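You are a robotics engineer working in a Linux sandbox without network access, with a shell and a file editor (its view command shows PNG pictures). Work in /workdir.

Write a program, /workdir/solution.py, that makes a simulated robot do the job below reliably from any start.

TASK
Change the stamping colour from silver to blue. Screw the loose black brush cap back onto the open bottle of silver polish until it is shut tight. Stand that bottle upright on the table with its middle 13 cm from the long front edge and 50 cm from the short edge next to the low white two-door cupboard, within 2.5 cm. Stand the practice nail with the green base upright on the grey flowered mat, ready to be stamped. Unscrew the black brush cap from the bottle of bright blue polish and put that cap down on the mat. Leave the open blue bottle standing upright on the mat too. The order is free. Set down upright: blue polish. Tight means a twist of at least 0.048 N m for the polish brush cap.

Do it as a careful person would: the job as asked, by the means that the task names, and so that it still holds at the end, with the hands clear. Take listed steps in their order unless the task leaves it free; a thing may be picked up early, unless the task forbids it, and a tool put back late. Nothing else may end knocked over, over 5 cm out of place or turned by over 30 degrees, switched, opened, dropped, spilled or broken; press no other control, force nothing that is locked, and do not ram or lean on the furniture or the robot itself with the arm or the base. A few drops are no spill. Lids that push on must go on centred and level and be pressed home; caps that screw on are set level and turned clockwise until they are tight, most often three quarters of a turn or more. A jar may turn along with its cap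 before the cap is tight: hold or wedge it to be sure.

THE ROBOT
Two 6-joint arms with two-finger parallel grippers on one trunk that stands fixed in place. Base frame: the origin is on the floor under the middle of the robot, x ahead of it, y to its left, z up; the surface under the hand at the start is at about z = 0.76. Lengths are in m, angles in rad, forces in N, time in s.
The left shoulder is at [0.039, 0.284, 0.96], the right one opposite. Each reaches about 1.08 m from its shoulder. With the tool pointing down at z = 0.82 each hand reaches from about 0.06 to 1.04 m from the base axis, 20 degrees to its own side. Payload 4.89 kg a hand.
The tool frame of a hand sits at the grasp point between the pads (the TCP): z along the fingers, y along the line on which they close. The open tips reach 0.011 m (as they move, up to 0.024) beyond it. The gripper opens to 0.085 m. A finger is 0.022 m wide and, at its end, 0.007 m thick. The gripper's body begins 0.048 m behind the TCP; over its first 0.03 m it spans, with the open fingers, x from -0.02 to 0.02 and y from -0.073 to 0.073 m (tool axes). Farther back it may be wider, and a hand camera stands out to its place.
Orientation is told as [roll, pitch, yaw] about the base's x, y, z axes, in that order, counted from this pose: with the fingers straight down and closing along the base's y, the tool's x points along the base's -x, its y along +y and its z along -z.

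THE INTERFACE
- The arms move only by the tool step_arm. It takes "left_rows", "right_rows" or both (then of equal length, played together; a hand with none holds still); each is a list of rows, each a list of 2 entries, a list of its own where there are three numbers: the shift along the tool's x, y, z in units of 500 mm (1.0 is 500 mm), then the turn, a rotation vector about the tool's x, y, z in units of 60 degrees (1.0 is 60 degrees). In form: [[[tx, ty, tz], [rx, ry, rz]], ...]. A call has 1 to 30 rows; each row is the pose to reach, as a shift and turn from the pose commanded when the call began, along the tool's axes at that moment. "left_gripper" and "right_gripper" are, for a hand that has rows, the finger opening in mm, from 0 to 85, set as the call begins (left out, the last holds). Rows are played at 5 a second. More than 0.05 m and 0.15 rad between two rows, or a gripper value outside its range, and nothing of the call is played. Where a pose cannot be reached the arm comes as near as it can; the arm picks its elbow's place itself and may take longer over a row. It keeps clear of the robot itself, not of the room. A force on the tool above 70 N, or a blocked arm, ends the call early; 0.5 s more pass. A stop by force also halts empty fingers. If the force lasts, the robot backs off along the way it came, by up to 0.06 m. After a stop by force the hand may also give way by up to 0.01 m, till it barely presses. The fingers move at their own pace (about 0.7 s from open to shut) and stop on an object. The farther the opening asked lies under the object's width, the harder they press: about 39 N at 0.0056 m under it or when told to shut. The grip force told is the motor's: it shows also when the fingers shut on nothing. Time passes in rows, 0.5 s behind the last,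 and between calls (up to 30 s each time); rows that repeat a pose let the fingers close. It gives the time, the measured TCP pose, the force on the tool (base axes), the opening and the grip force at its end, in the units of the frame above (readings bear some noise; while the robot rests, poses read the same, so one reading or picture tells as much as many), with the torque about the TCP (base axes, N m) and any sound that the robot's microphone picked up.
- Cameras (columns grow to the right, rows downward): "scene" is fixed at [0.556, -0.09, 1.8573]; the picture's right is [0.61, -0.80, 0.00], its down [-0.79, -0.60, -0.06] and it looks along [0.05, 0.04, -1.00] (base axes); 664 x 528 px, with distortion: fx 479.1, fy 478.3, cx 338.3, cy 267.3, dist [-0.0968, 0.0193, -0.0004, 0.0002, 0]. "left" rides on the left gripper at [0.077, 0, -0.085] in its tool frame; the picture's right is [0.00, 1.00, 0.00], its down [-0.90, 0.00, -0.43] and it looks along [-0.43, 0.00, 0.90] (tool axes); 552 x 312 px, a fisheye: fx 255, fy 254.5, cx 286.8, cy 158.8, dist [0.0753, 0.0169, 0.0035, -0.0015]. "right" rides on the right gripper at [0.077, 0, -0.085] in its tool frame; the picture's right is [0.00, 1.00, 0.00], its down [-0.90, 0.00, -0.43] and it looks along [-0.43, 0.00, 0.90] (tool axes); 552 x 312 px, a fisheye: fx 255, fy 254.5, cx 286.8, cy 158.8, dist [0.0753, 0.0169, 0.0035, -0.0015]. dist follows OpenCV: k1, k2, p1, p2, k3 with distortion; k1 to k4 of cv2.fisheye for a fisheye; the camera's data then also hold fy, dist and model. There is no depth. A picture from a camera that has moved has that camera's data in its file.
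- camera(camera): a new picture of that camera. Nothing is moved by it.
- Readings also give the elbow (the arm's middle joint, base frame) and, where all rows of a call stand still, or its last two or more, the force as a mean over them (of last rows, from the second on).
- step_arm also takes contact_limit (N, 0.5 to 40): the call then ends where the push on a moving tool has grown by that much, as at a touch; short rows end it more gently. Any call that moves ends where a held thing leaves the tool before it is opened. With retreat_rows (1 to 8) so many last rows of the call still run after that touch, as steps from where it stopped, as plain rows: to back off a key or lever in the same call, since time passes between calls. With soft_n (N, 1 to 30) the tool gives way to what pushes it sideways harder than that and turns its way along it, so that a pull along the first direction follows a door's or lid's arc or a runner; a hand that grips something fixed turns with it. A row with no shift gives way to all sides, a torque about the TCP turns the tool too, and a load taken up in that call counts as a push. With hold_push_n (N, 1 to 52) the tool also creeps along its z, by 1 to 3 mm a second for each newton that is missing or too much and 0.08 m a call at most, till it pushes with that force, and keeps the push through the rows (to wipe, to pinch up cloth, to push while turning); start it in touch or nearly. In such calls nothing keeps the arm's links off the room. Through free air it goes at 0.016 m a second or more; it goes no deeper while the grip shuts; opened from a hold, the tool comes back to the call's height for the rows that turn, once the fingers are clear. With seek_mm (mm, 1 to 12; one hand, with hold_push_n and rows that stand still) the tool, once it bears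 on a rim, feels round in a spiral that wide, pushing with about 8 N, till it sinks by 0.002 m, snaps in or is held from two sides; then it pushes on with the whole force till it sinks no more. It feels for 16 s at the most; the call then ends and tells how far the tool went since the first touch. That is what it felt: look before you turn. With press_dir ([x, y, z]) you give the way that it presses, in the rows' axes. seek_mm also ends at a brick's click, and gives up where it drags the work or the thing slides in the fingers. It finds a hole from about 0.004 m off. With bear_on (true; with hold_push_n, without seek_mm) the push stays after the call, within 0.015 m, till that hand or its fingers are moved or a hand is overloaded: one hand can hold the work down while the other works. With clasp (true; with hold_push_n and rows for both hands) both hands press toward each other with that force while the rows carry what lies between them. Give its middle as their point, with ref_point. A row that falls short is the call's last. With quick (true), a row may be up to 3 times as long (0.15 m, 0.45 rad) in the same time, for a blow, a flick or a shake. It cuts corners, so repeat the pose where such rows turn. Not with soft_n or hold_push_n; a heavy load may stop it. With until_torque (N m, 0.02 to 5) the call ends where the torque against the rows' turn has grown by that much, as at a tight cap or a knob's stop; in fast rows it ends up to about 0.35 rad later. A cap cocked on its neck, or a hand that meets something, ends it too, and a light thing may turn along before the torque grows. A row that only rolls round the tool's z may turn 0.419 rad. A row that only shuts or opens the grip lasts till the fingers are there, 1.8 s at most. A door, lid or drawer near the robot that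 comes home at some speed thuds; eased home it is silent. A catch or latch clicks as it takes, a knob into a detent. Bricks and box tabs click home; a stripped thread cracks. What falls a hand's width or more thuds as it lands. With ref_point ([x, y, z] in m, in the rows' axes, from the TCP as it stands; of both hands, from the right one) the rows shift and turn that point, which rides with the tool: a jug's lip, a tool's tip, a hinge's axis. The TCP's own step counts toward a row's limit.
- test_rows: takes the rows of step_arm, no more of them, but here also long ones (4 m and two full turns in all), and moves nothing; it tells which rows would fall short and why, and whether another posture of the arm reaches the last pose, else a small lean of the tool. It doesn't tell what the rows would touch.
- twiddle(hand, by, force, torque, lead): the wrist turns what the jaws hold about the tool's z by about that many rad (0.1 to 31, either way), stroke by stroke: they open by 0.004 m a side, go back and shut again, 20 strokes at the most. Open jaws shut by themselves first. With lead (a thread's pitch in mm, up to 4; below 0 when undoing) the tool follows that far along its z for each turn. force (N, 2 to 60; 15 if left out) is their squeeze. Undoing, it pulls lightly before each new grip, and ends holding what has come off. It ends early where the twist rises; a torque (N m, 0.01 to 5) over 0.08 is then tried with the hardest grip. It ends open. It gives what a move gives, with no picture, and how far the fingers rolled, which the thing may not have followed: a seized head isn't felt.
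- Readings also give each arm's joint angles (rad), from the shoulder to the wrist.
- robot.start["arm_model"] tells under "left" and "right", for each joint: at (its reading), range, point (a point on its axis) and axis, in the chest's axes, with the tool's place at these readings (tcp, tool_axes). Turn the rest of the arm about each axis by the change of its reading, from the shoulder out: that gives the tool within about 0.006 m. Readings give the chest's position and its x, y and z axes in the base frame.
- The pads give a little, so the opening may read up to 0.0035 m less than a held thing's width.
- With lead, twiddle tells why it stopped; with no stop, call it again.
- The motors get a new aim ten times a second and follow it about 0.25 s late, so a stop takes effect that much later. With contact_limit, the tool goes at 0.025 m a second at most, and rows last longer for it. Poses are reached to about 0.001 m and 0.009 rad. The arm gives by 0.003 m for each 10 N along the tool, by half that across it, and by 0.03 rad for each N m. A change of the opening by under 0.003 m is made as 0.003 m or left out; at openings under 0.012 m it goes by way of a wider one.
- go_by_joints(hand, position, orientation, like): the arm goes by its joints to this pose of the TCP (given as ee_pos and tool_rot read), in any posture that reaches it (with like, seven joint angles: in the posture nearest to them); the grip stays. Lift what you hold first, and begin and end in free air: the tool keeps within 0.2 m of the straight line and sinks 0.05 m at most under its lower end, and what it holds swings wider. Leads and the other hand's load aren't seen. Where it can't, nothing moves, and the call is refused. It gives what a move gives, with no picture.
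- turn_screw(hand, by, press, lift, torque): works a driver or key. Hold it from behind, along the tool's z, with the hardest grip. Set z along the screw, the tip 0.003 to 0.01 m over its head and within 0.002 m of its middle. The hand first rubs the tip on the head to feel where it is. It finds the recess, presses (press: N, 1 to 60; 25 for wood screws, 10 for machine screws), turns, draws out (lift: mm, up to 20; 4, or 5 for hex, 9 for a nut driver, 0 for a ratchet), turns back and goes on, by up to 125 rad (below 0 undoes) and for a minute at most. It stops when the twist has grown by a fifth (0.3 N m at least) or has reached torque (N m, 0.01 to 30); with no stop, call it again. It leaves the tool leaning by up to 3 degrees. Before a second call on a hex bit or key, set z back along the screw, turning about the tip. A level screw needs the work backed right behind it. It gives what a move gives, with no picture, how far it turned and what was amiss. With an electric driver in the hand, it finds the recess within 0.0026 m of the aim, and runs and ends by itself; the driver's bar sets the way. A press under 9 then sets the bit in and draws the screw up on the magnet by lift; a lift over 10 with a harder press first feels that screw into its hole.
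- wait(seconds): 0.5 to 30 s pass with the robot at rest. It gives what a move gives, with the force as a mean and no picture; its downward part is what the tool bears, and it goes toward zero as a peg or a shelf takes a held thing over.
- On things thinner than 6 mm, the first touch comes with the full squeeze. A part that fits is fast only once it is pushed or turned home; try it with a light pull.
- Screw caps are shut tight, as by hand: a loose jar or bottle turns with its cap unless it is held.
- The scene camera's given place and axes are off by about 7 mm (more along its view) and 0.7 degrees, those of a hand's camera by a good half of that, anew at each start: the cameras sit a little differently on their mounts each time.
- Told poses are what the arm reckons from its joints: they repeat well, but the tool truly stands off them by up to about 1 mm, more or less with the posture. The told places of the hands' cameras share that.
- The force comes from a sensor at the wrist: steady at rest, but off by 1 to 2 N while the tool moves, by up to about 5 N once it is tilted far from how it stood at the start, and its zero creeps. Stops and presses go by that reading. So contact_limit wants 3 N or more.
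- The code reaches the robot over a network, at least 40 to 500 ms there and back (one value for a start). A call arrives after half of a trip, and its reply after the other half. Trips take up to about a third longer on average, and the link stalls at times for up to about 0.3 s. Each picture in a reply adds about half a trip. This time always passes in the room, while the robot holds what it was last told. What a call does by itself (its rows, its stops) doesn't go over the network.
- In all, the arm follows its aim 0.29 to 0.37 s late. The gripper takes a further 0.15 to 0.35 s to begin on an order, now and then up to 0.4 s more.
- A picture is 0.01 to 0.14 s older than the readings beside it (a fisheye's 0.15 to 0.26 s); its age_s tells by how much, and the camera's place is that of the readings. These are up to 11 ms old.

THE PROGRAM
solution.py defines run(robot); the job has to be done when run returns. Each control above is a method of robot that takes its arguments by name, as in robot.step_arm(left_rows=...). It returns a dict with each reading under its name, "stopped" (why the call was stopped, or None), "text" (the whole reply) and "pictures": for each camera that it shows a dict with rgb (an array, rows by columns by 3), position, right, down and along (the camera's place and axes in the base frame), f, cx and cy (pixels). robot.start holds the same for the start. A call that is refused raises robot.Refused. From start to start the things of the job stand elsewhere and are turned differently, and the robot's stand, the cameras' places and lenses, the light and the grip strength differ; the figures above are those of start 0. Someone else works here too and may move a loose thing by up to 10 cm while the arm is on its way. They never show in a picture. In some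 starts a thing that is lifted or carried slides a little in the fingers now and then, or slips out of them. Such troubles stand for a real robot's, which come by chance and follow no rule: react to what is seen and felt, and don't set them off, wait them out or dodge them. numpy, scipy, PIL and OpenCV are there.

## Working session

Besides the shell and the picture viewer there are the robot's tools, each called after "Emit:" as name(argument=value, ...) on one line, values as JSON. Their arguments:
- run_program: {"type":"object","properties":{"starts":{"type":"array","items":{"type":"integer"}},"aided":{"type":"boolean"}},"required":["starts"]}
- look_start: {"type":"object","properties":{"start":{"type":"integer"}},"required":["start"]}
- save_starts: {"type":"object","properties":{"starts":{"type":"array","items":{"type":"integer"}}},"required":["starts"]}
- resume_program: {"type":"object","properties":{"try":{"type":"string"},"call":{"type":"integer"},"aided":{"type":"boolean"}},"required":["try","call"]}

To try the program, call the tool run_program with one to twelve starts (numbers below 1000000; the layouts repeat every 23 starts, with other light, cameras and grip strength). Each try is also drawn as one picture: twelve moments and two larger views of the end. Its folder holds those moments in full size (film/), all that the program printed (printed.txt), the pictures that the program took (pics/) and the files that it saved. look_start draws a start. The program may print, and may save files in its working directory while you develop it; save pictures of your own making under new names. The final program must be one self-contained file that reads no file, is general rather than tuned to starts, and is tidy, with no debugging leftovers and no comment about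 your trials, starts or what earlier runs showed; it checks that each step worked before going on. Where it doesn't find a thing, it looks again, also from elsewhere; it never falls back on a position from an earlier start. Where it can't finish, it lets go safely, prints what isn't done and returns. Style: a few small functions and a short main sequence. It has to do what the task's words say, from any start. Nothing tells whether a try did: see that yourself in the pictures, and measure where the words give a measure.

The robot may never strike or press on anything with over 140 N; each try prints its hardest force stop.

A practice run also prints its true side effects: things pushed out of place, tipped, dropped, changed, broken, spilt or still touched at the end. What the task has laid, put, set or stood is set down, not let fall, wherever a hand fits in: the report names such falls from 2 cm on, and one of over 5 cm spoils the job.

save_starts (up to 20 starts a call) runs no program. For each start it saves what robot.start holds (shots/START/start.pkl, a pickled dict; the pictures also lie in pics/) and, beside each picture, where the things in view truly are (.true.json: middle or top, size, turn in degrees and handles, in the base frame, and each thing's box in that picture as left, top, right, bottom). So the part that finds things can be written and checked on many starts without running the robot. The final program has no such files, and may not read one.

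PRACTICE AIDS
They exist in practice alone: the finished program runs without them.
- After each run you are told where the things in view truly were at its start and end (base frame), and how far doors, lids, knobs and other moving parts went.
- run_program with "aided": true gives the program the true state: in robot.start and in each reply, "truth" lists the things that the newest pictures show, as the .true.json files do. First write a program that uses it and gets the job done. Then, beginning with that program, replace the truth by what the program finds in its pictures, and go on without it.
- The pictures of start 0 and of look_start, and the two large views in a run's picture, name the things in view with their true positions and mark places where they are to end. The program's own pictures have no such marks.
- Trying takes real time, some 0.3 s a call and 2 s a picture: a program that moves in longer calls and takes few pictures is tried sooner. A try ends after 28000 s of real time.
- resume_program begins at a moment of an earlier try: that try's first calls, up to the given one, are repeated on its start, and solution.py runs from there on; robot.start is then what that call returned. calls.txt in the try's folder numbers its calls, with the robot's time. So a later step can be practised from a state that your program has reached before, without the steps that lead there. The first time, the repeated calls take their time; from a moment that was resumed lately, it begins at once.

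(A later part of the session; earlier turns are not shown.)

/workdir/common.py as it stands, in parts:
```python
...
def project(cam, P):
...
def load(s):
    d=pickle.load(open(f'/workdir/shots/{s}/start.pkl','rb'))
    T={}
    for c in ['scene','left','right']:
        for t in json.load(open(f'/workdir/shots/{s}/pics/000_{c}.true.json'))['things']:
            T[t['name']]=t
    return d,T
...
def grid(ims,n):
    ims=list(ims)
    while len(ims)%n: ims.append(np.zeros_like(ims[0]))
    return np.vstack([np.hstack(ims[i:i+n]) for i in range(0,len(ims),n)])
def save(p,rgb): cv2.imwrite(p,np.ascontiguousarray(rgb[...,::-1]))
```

View /workdir/view/a.png

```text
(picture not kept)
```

View /workdir/view/b.png

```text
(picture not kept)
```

```bash
cd /workdir && cat > dev/crop.py <<'E'
import pickle,numpy as np,cv2,sys
sys.path.insert(0,'/workdir')
from common import *
def crop(cam,P,r=32,s=4):
    u,v=project(cam,P); M=np.array([[s,0,s*(r-u)],[0,s,s*(r-v)]])
    return cv2.warpAffine(cam['rgb'],M,(2*r*s,2*r*s),flags=cv2.INTER_CUBIC)
if __name__=='__main__':
  for name,out in (('silver','a'),('cap','b')):
    ims=[]
    for s in range(1,7):
        P,T=pickle.load(open(f'runs/014_start{s}/data.pkl','rb'))
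        c=np.array(T['silver stamping polish']['centre']) if name=='silver' else np.array(T['flowered work mat']['centre'])+[-0.005,-0.014,0.01]
        ims+=[crop(p[1],c,r=32 if name=='silver' else 42,s=4 if name=='silver' else 3) for p in P if p[5]==name]
    save(f'view/{out}.png',grid(ims,6))
E
python3 dev/crop.py
```

```text
(no output)
```

View /workdir/view/a.png

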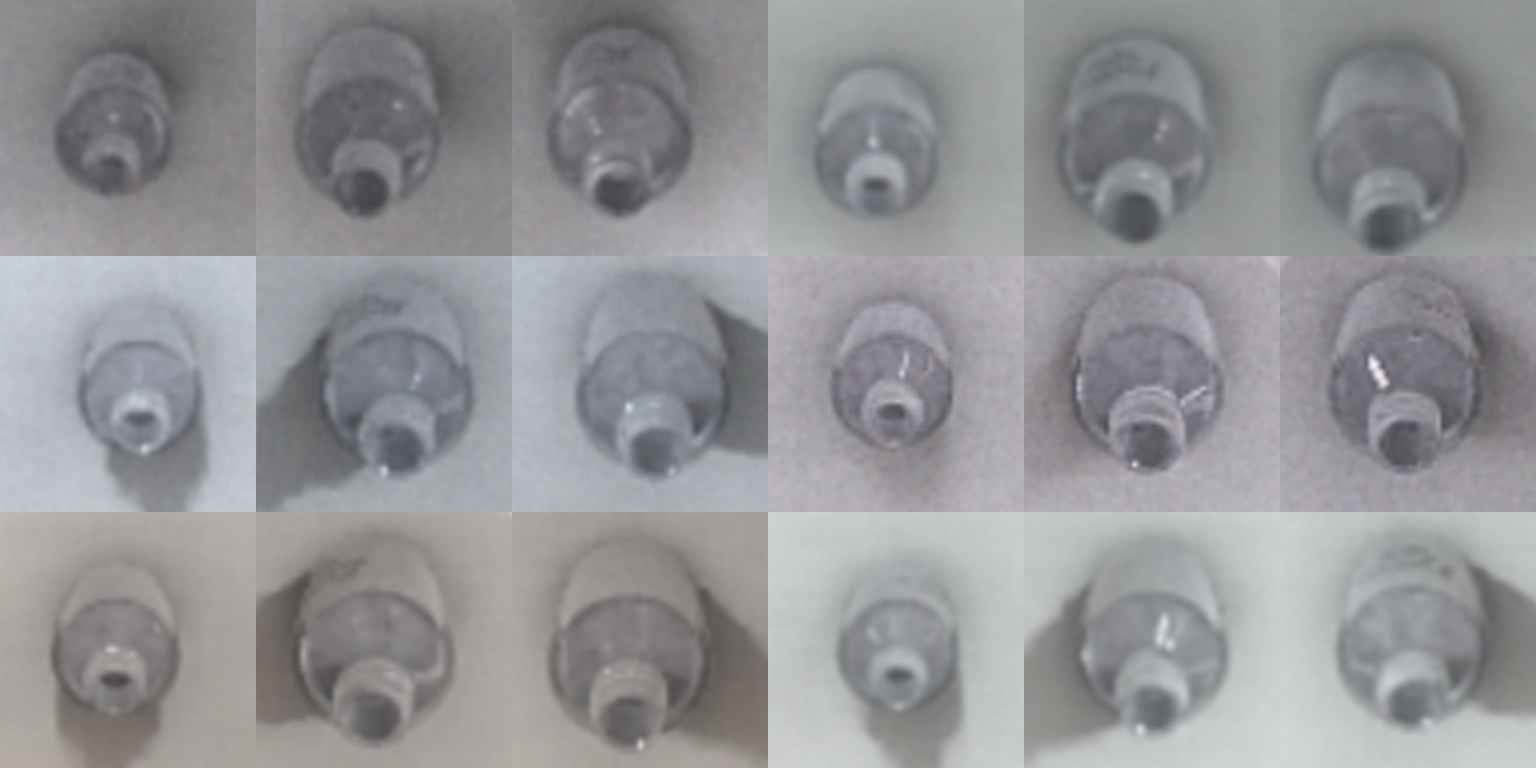

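View /workdir/view/b.png

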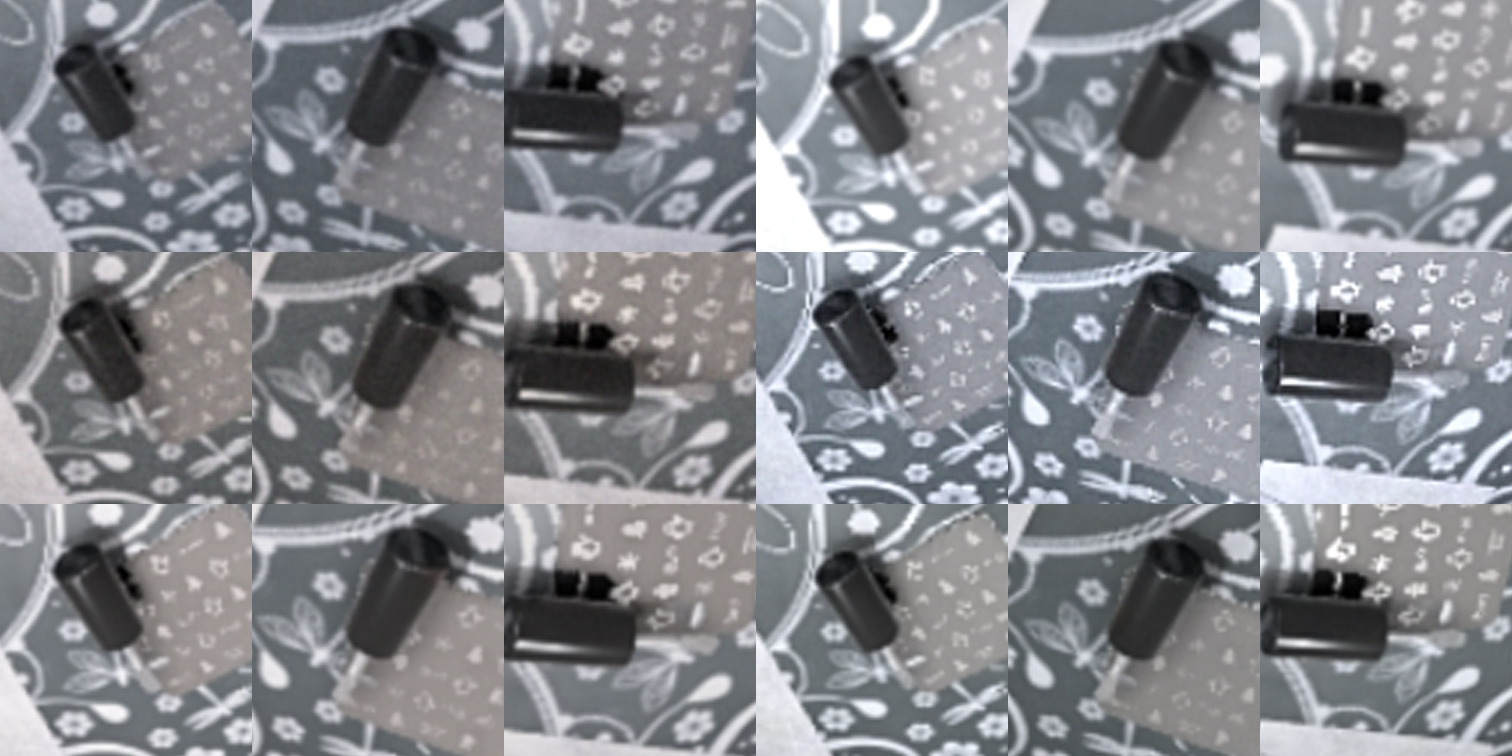

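```bash
cd /workdir && cat dev/mont.py && for r in 006 007 008; do echo $r; ls runs/${r}_start23/pics | grep png | tr '\n' ' '; echo; done; cat dev/kin.py
```

```text
import sys,glob,cv2,numpy as np
sys.path.insert(0,'/workdir')
from common import grid
run=sys.argv[1]; sc=float(sys.argv[2]); n=int(sys.argv[3]); sel=sys.argv[4:]
fs=sorted(f for f in glob.glob(f'/workdir/runs/{run}*/pics/*.png') if (not sel and '000_' not in f and 'scene' not in f) or any(f.split('/')[-1].startswith(s) for s in sel))
ims=[]
for f in fs:
    im=cv2.resize(cv2.imread(f),(int(552*sc),int(312*sc)),interpolation=cv2.INTER_CUBIC); cv2.putText(im,f.split('/')[-1],(5,18),0,0.6,(0,0,255),2); ims.append(im)
cv2.imwrite('/workdir/view/a.png',grid(ims,n))
006
000_left.png 000_right.png 000_scene.png 002_scene.png 035_right.png 036_left.png 037_scene.png 041_left.png 042_right.png 
007
045_right.png 128_scene.png 129_left.png 
008
046_right.png 051_left.png 052_scene.png 054_left.png 057_left.png 058_scene.png 060_left.png 061_scene.png 063_left.png 064_right.png 070_left.png 071_right.png 073_left.png 074_right.png 076_scene.png 
import numpy as np, pickle
from scipy.spatial.transform import Rotation as Rot
import sys; sys.path.insert(0,'/workdir/dev')
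from base import *
d=pickle.load(open('/workdir/shots/0/start.pkl','rb'))
class K:
    def __init__(s,m):
        i=[0,1,3,4,5,6]
        s.at=np.array(m['at'])[i]; s.rng=np.array(m['range'])[i]; s.pt=np.array(m['point'])[i]+[0,0,0.96]; s.ax=np.array(m['axis'])[i]
        s.tcp=np.array(m['tcp'])+[0,0,0.96]; s.R=np.array(m['tool_axes']).T
    def fk(s,q):
        R=np.eye(3); t=np.zeros(3); P=[];A=[]
        for k in range(6):
            P.append(R@s.pt[k]+t); A.append(R@s.ax[k])
            Q=rot(s.ax[k]*(q[k]-s.at[k])); t=t+R@(s.pt[k]-Q@s.pt[k]); R=R@Q
        return R@s.tcp+t,R@s.R,np.array(P),np.array(A)
    def ik(s,p,R,q):
        q=q.copy()
        for it in range(60):
            a,B_,P,A=s.fk(q); e=np.r_[p-a,0.3*rv(R@B_.T)]
            if np.linalg.norm(e)<1e-4: return q,True
            J=np.vstack([np.cross(A,a-P).T,0.3*A.T])
            dq=J.T@np.linalg.solve(J@J.T+1e-4*np.eye(6),e); dq*=min(1,0.2/np.abs(dq).max())
            q=np.clip(q+dq,s.rng[:,0],s.rng[:,1])
        return q,False
KK={h:K(d['arm_model'][h]) for h in ['left','right']}
def show(h,p,R,lab=''):
    k=KK[h]; q,ok=k.ik(np.array(p),R,k.at); _,_,P,A=k.fk(q)
    print(lab,h,np.round(p,3),ok,np.round(np.degrees(q)),'fore',np.round(P[3]-[0,0,.76],3),'w1',np.round(P[4]-[0,0,.76],3),'int',np.round(p-R[:,2]*0.242-[0,0,.76],3))
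if __name__=='__main__':
  for ex,my in [(0.425,0),(0.425,-0.1),(0.525,-0.1),(0.525,-0.05),(0.525,0)]:
    W=np.array([ex+0.11,my,0.76]); print(ex,my)
    for h,o,sg in [('left','right',1),('right','left',-1)]:
        az=-110*sg
        R=ori(az+180,72); show(h,W+[0,0,0.018]-0.01*R[:,2],R,'hold')
        R=ori(az-90*sg+180,60); show(o,W+[0,0,0.09]-0.015*R[:,2],R,'  ins')
    R=ori(27,-30); show('right',np.array([ex+0.408,my-0.01,0.77])-0.015*R[:,2],R,'pick')
```

```bash
cd /workdir && python3 -c "
import cv2,numpy as np
from common import grid
fs=['006_start23/pics/036_left','006_start23/pics/041_left','008_start23/pics/051_left','008_start23/pics/054_left','008_start23/pics/070_left','008_start23/pics/073_left','006_start23/pics/042_right','008_start23/pics/064_right','008_start23/pics/071_right']
ims=[cv2.resize(cv2.imread('runs/'+f+'.png')[70:280,190:400],None,fx=2.5,fy=2.5,interpolation=cv2.INTER_CUBIC) for f in fs]
cv2.imwrite('view/a.png',grid(ims,3))
"; cat dev/e1.py | head -80
```

```text
def run(robot):
    b=B(robot)
    b.move('right',[0.66,-0.2,0.95],ori(0),show=True)
    o=robot.camera(camera='right'); print(o.keys(), o['text'])
    b.move('right',[0.88,-0.06,0.90],ori(20))
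    b.pic('right')
    b.move('right',[0.88,-0.06,0.82],ori(20))
    b.pic('right')
    b.move('right',[0.7,-0.1,0.95],ori(0))
    b.move('right',[0.55,-0.203,0.86],ori(0))
    b.pic('right')
    b.move('right',[0.6,-0.3,0.95],ori(-90))
    b.move('right',[0.59,-0.3,0.85],ori(-90,60))
    b.pic('right')
    b.move('right',[0.59,-0.26,0.81],ori(-90,60))
    b.pic('right'); b.pic('scene')
    print(robot.test_rows(right_rows=b.rows('right',[0.59,-0.26,0.70],ori(-90,90)))['text'])
    b.move('left',[0.9,0.208,0.88],ori(0))
    b.pic('left')
    b.move('left',[0.915,0.208,0.83],ori(0))
    b.pic('left')
    b.move('left',[0.7,0.55,1.0],ori(0))
    b.pic('left')
    b.grip('left',28,show=True);b.pic('left')
    b.grip('left',0);b.pic('left')
```

View /workdir/view/a.png

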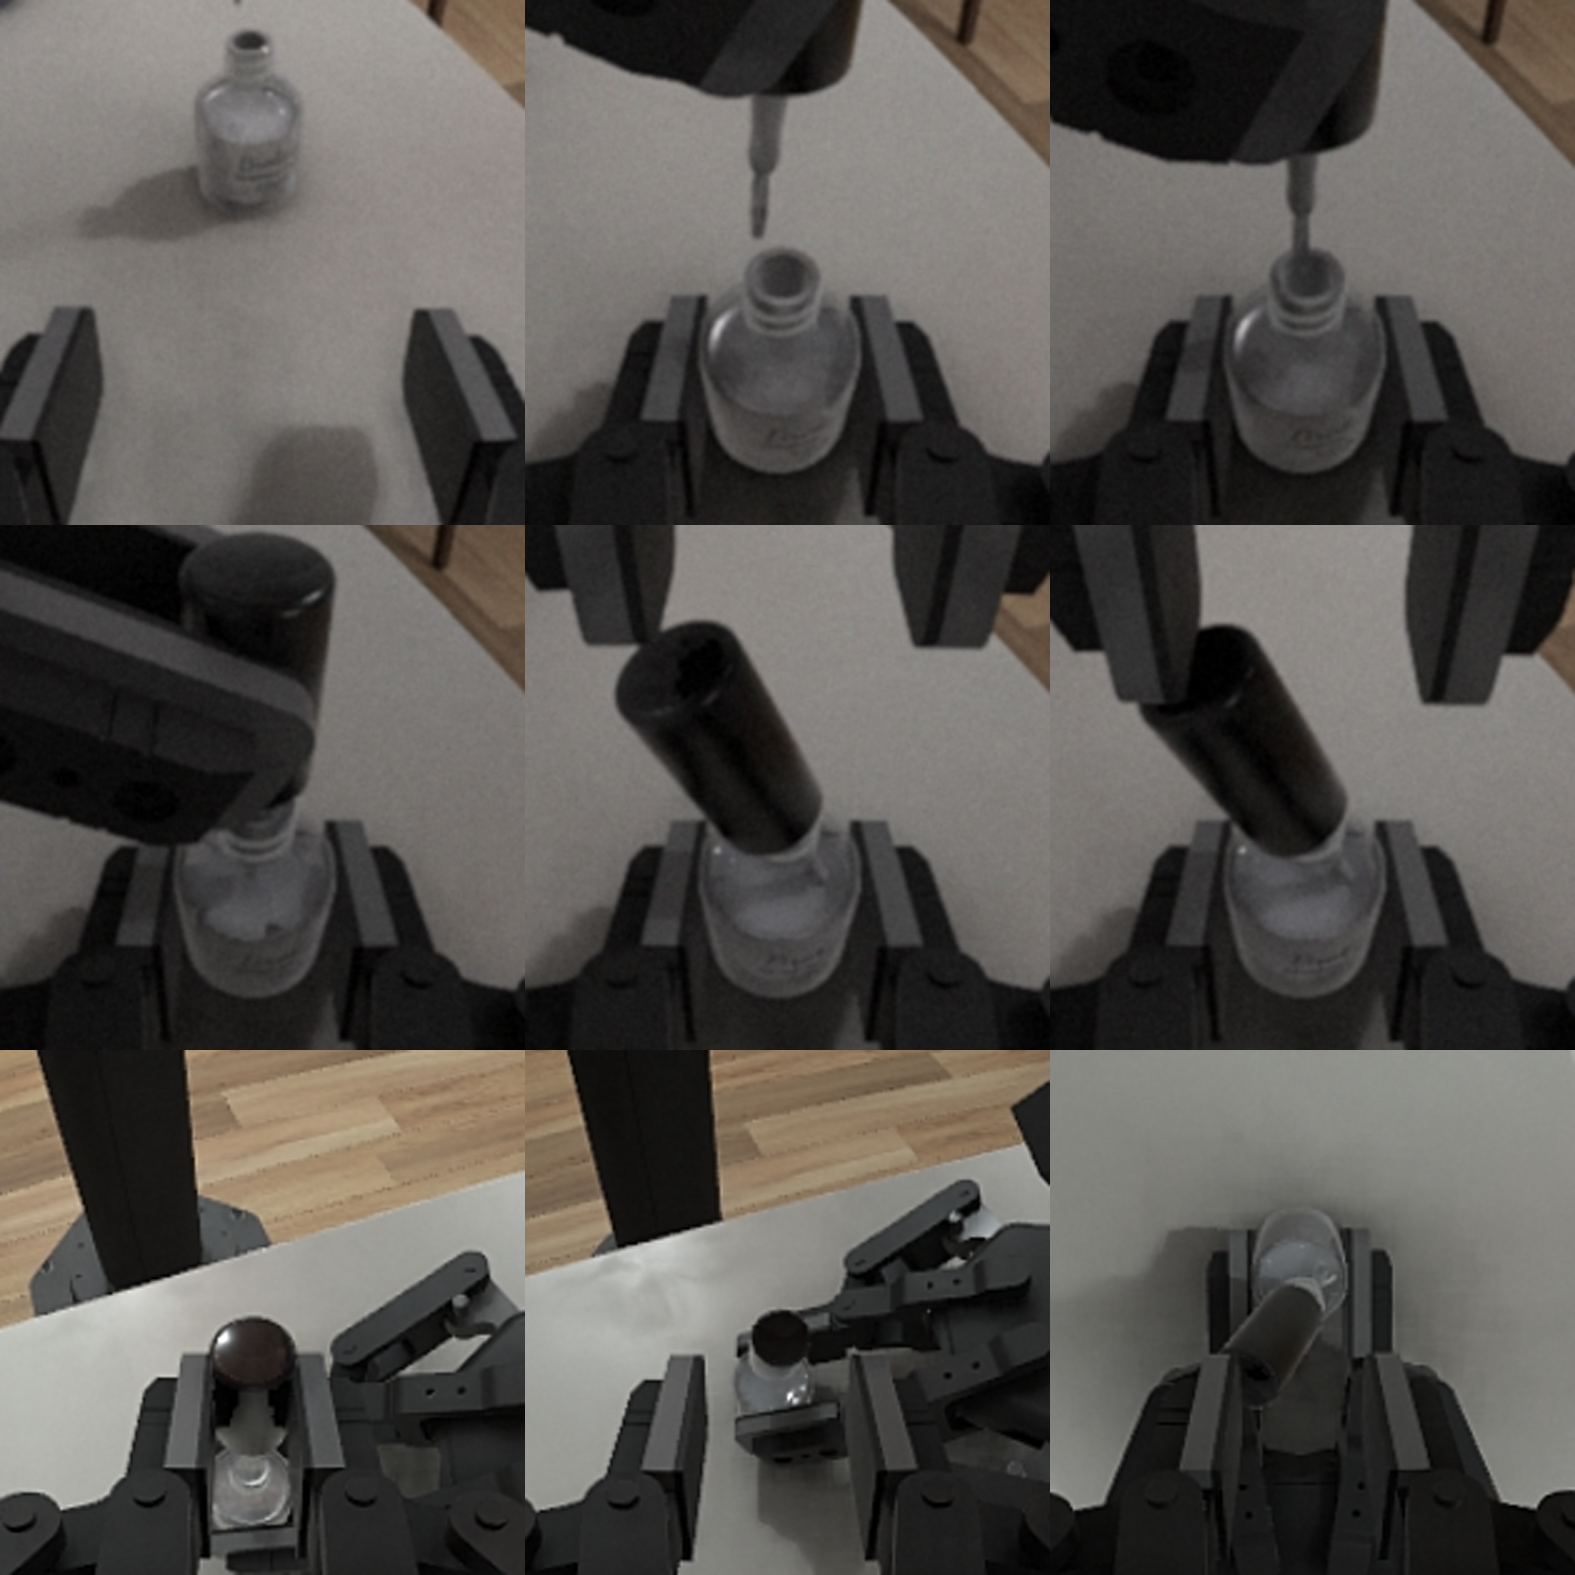

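```bash
cd /workdir && cat > dev/v1.py <<'E'
import cv2, numpy as np
from scipy.optimize import least_squares
from scipy.spatial.transform import Rotation
TABLE=0.76; MAT=TABLE+0.001; UP=np.array([0,0,1.])
DARK,BLUE,GREEN,WARM=range(4)
FINGER_ROW=190
def rot(v): return Rotation.from_rotvec(v).as_matrix()
class View:
    def __init__(self,hand,picture,mount,fingers=True):
        self.hand,self.lens,self.mount=hand,picture,mount
        self.told=np.array(picture['position']),np.array([picture[k] for k in ('right','down','along')]).T
        log=np.log(cv2.GaussianBlur(picture['rgb'].astype(np.float32),(0,0),0.7)+12)
        light=log.mean(2)
        tint=log-light[...,None]
        upper=np.s_[:FINGER_ROW]
        plain=(light[upper]>np.percentile(light[upper],60))&(np.ptp(tint[upper],axis=2)<0.2)
        r,g,b=np.moveaxis(tint-np.median(tint[upper][plain],axis=0),2,0)
        self.cues=np.dstack([np.median(light[upper][plain])-light,b-np.maximum(r,g),g-np.maximum(r,b),r-b])
        if fingers: self.cues[FINGER_ROW:]=np.nan
    def place(self,mount=None):
        mount=self.mount if mount is None else mount
        position,axes=self.told
        return position+axes@mount[:3],axes@rot(mount[3:])
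    def pixels(self,points):
        position,axes=self.place()
        x,y,z=np.moveaxis(((points-position)@axes).astype(np.float32),-1,0)
        radius=np.hypot(x,y)+1e-9
        angle=np.arctan2(radius,z)
        scale=angle*np.polyval(np.float32([*self.lens['dist'][::-1],1]),angle*angle)/radius
        return np.float32(self.lens['cx']+self.lens['f']*x*scale),np.float32(self.lens['cy']+self.lens['fy']*y*scale)
    def sample(self,points):
        return cv2.remap(self.cues,*self.pixels(points),cv2.INTER_LINEAR,borderValue=[np.nan]*4)
def plane(lo,hi,z,step):
    x,y=np.meshgrid(np.arange(lo[0],hi[0],step),np.arange(lo[1],hi[1],step),indexing='ij')
    return np.dstack([x,y,np.full_like(x,z)])
def blur(a,s):
    seen=np.isfinite(a)
    b=cv2.GaussianBlur(np.where(seen,a,0),(0,0),s)/(cv2.GaussianBlur(np.float32(seen),(0,0),s)+1e-6)
    return np.where(seen,b,np.nan)
def calibrate(views,mounts,lo,hi,verbose=False):
    grid=plane(lo,hi,MAT,0.001)
    maps=[]
    for view in views:
        dark=view.sample(grid)[...,DARK]
        detail=blur(dark,1.2)-blur(dark,6)
        image=np.uint8(np.clip(128+50*np.nan_to_num(detail/np.sqrt(blur(detail**2,10)+0.03**2)),0,255))
        maps.append((image,cv2.erode(np.uint8(np.isfinite(dark)),np.ones((31,31)),borderValue=0)))
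    pairs=[]
    for i,(a,seen_a) in enumerate(maps):
        for j,(b,seen_b) in enumerate(maps[:i]):
            p=cv2.goodFeaturesToTrack(a,80,0.1,12,mask=seen_a&seen_b,blockSize=9)
            if p is None: continue
            q,ok,err=cv2.calcOpticalFlowPyrLK(a,b,p,None,winSize=(25,25),maxLevel=2)
            good=(ok[:,0]>0)&(err[:,0]<16)
            if good.sum()>=8:
                rays=[]
                for view,u in ((views[i],p),(views[j],q)):
                    position,axes=view.place()
                    rays.append((view,(grid[0,0]+0.001*np.c_[u[good,0,::-1],np.zeros(good.sum())]-position)@axes))
                pairs.append(rays)
    def hit(view,rays,x):
        position,axes=view.place(x[:6] if view.hand=='left' else x[6:])
        rays=rays@axes.T
        return position[:2]+rays[:,:2]*(MAT-position[2])/rays[:,2:]
    prior=np.tile([0.003]*3+[0.006]*3,2)
    def misfit(x): return np.concatenate([(hit(*a,x)-hit(*b,x)).ravel()/0.0005 for a,b in pairs]+[3*x/prior*.5])
    x=np.zeros(12)
    for loss in ('soft_l1','cauchy'): x=least_squares(misfit,x,x_scale=prior,loss=loss).x
    if verbose: print(len(pairs),sum(len(a[1]) for a,b in pairs),np.median(abs(misfit(np.zeros(12))))*.5,np.median(abs(misfit(x)))*.5,(x*1000).round(1))
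    mounts['left'][:],mounts['right'][:]=x[:6],x[6:]
def data(s,run='014'):
    import pickle
    P,T=pickle.load(open(f'/workdir/runs/{run}_start{s}/data.pkl','rb'))
    mounts={h:np.zeros(6) for h in ('left','right')}
    V={}
    for p in P:
        if p[0]!='scene': V.setdefault(p[5],[]).append(View(p[0],p[1],mounts[p[0]]))
    return V,T,mounts
if __name__=='__main__':
    import time
    for s in range(1,7):
        V,T,mounts=data(s); m=np.array(T['flowered work mat']['centre'][:2]); h=np.array([.1425,.21])
        for vs in (V['survey'],V['survey']+V['cap']+V['nail'],sum(V.values(),[])):
            for k in mounts: mounts[k][:]=0
            t=time.time(); calibrate(vs,mounts,m-h,m+h,True)
        print(time.time()-t)
E
python3 dev/v1.py
```

```text
4 137 2.396840352448012 0.16074754573611183 [  4.6   0.7  -1.3   4.5  -3.4  -1.6   3.6  -2.3 -11.3  -7.3   1.5   0.1]
24 1015 2.662562985128958 0.20055269284594002 [  4.6  -2.1  -0.5  -2.8  -3.8  -3.3   3.5  -2.8 -11.8  -9.7   1.1   0.6]
31 1156 3.1166720935972836 0.20482989903231053 [  4.8  -2.2  -0.4  -2.5  -4.2  -3.9   3.5  -2.8 -11.7  -9.7   1.4  -0.2]
1.1197102069854736
3 88 3.2804918248451607 0.16688533561165508 [  2.1  -5.1   2.7  -2.4   4.8   5.7  -2.   -4.2  -6.3   0.6  -4.  -10. ]
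23 823 2.5958131027842004 0.24506378876575086 [  1.3  -5.    3.1  -0.1   7.1   4.1  -1.5  -3.6  -5.7   2.5  -4.3 -11.4]
35 960 3.1700682622033542 0.3055668635780495 [ 0.8 -4.5  2.4 -0.5  8.6  6.9 -1.5 -3.4 -5.6  3.3 -5.  -9.5]
1.1179206371307373
5 223 1.2457589028196936 0.12998600741082056 [-0.6  1.   2.5  8.5 -7.5 11.4  1.7 -3.   2.1  3.9  0.   4.4]
31 1292 1.5741086959859123 0.21795473798064124 [-0.8  0.7  2.3  7.9 -6.8 11.6  0.9 -2.3  2.   6.4  1.5  4.7]
38 1362 1.5409425540613904 0.2210141427557294 [-0.8  0.8  2.3  8.1 -6.8 11.5  0.9 -2.3  2.   6.1  1.6  4.4]
1.037050724029541
4 180 1.6929661690783249 0.1306591321464448 [ 1.3  0.8 -0.7 -1.1  3.2  1.3  0.1 -0.8 -5.1 -7.1  7.3  3.1]
29 1241 1.512046810060688 0.31327881801954116 [-0.1 -1.   2.5 -2.2  0.5 -1.4 -0.2 -1.  -3.7 -6.8  8.   2.2]
34 1289 1.5684852713176711 0.31584139968626745 [-0.1 -0.9  2.5 -2.2  0.4 -1.2 -0.1 -0.9 -3.7 -6.5  7.4  2.9]
1.0092978477478027
4 112 3.1670489680532476 0.19055881303881028 [-0.9  0.5 -9.  -5.1  4.   6.9  1.3 -1.1  9.4  5.6  1.1 -0.1]
28 887 2.645307511568114 0.26931563097807015 [-0.5  1.9 -8.9  0.1  1.8  6.3  1.1 -1.7  9.5  5.3  2.1 -0.8]
34 949 2.806954955561075 0.2668403053411733 [-0.8  1.9 -9.  -0.3  2.5  6.7  1.2 -1.6  9.8  5.6  1.5 -0.4]
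1.0836739540100098
5 217 2.393311647392017 0.12991059932082605 [ 0.1  1.1 -1.9  6.6  0.3 -0.4  2.4 -2.3 -5.   1.6 -2.   7.2]
30 1256 2.593202092908087 0.3134908156088717 [-0.7 -0.3 -1.6  3.8  2.2  0.9  2.5 -1.8 -4.9  3.4 -1.1  6.2]
39 1349 2.722857089943853 0.3077350699927841 [-0.5 -0.1 -1.6  4.5  1.7  0.2  2.4 -2.  -5.1  2.8 -0.8  5.8]
1.1303458213806152
```

```bash
cd /workdir && cat > dev/t1.py <<'E'
import sys; sys.path[:0]=['/workdir','/workdir/dev']
from v1 import *
from common import grid,save
def crop(v,P,r=32,s=4,rings=()):
    u,w=v.pixels(np.array(P)); M=np.array([[s,0,s*(r-u)],[0,s,s*(r-w)]],float)
    im=cv2.warpAffine(v.lens['rgb'],M,(2*r*s,2*r*s),flags=cv2.INTER_CUBIC)
    for z,rad,col in rings:
        a=np.linspace(0,2*np.pi,24,endpoint=False); q=np.c_[P[0]+rad*np.cos(a),P[1]+rad*np.sin(a),0*a+TABLE+z]
        for x,y in zip(*v.pixels(q)): cv2.circle(im,(int(round(s*(x-u+r))),int(round(s*(y-w+r)))),1,col,-1)
    return im
if __name__=='__main__':
  ims=[];ims2=[]
  for s in range(1,5):
    V,T,mounts=data(s); m=np.array(T['flowered work mat']['centre'][:2]); h=np.array([.1425,.21])
    calibrate(sum(V.values(),[]),mounts,m-h,m+h)
    c=T['practice nail on the green stand']['centre']; print(T['practice nail on the green stand'])
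    ims+=[crop(v,c,32,5,[(0.0,0.016,(255,0,0)),(0.004,0.0105,(255,255,0))] if s>2 else []) for v in V['nail']+[V['survey'][6]]]
    if s<3:
      c=T['silver stamping polish']['centre']
      ims2+=[crop(v,c,32,5,[(0.0,0.014,(255,0,0)),(0.028,0.014,(255,255,0)),(0.047,0.004,(0,255,0))]) for v in V['silver']+[V['blue'][0]]]
      c=np.array(T['blue stamping polish']['centre'])+[0,0,0.01]
      ims2+=[crop(v,c,40,4,[(0.0,0.014,(255,0,0)),(0.028,0.014,(255,255,0)),(0.068,0.008,(0,255,0))]) for v in V['blue']+[V['silver'][0]]]
  save('view/a.png',grid(ims,4)); save('view/b.png',grid(ims2,4))
E
python3 dev/t1.py
```

```text
{'name': 'practice nail on the green stand', 'centre': [0.977, 0.16, 0.777], 'size': [0.032, 0.032, 0.033], 'yaw': 42.0, 'tilt': 0, 'foot_top_z': [0.76, 0.793]}
{'name': 'practice nail on the green stand', 'centre': [0.965, 0.158, 0.777], 'size': [0.032, 0.032, 0.033], 'yaw': -90.0, 'tilt': 0, 'foot_top_z': [0.76, 0.793]}
{'name': 'practice nail on the green stand', 'centre': [0.913, 0.247, 0.777], 'size': [0.032, 0.032, 0.033], 'yaw': 20.0, 'tilt': 0, 'foot_top_z': [0.76, 0.793]}
{'name': 'practice nail on the green stand', 'centre': [0.87, 0.148, 0.777], 'size': [0.032, 0.032, 0.033], 'yaw': 130.0, 'tilt': 0, 'foot_top_z': [0.76, 0.793]}
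```

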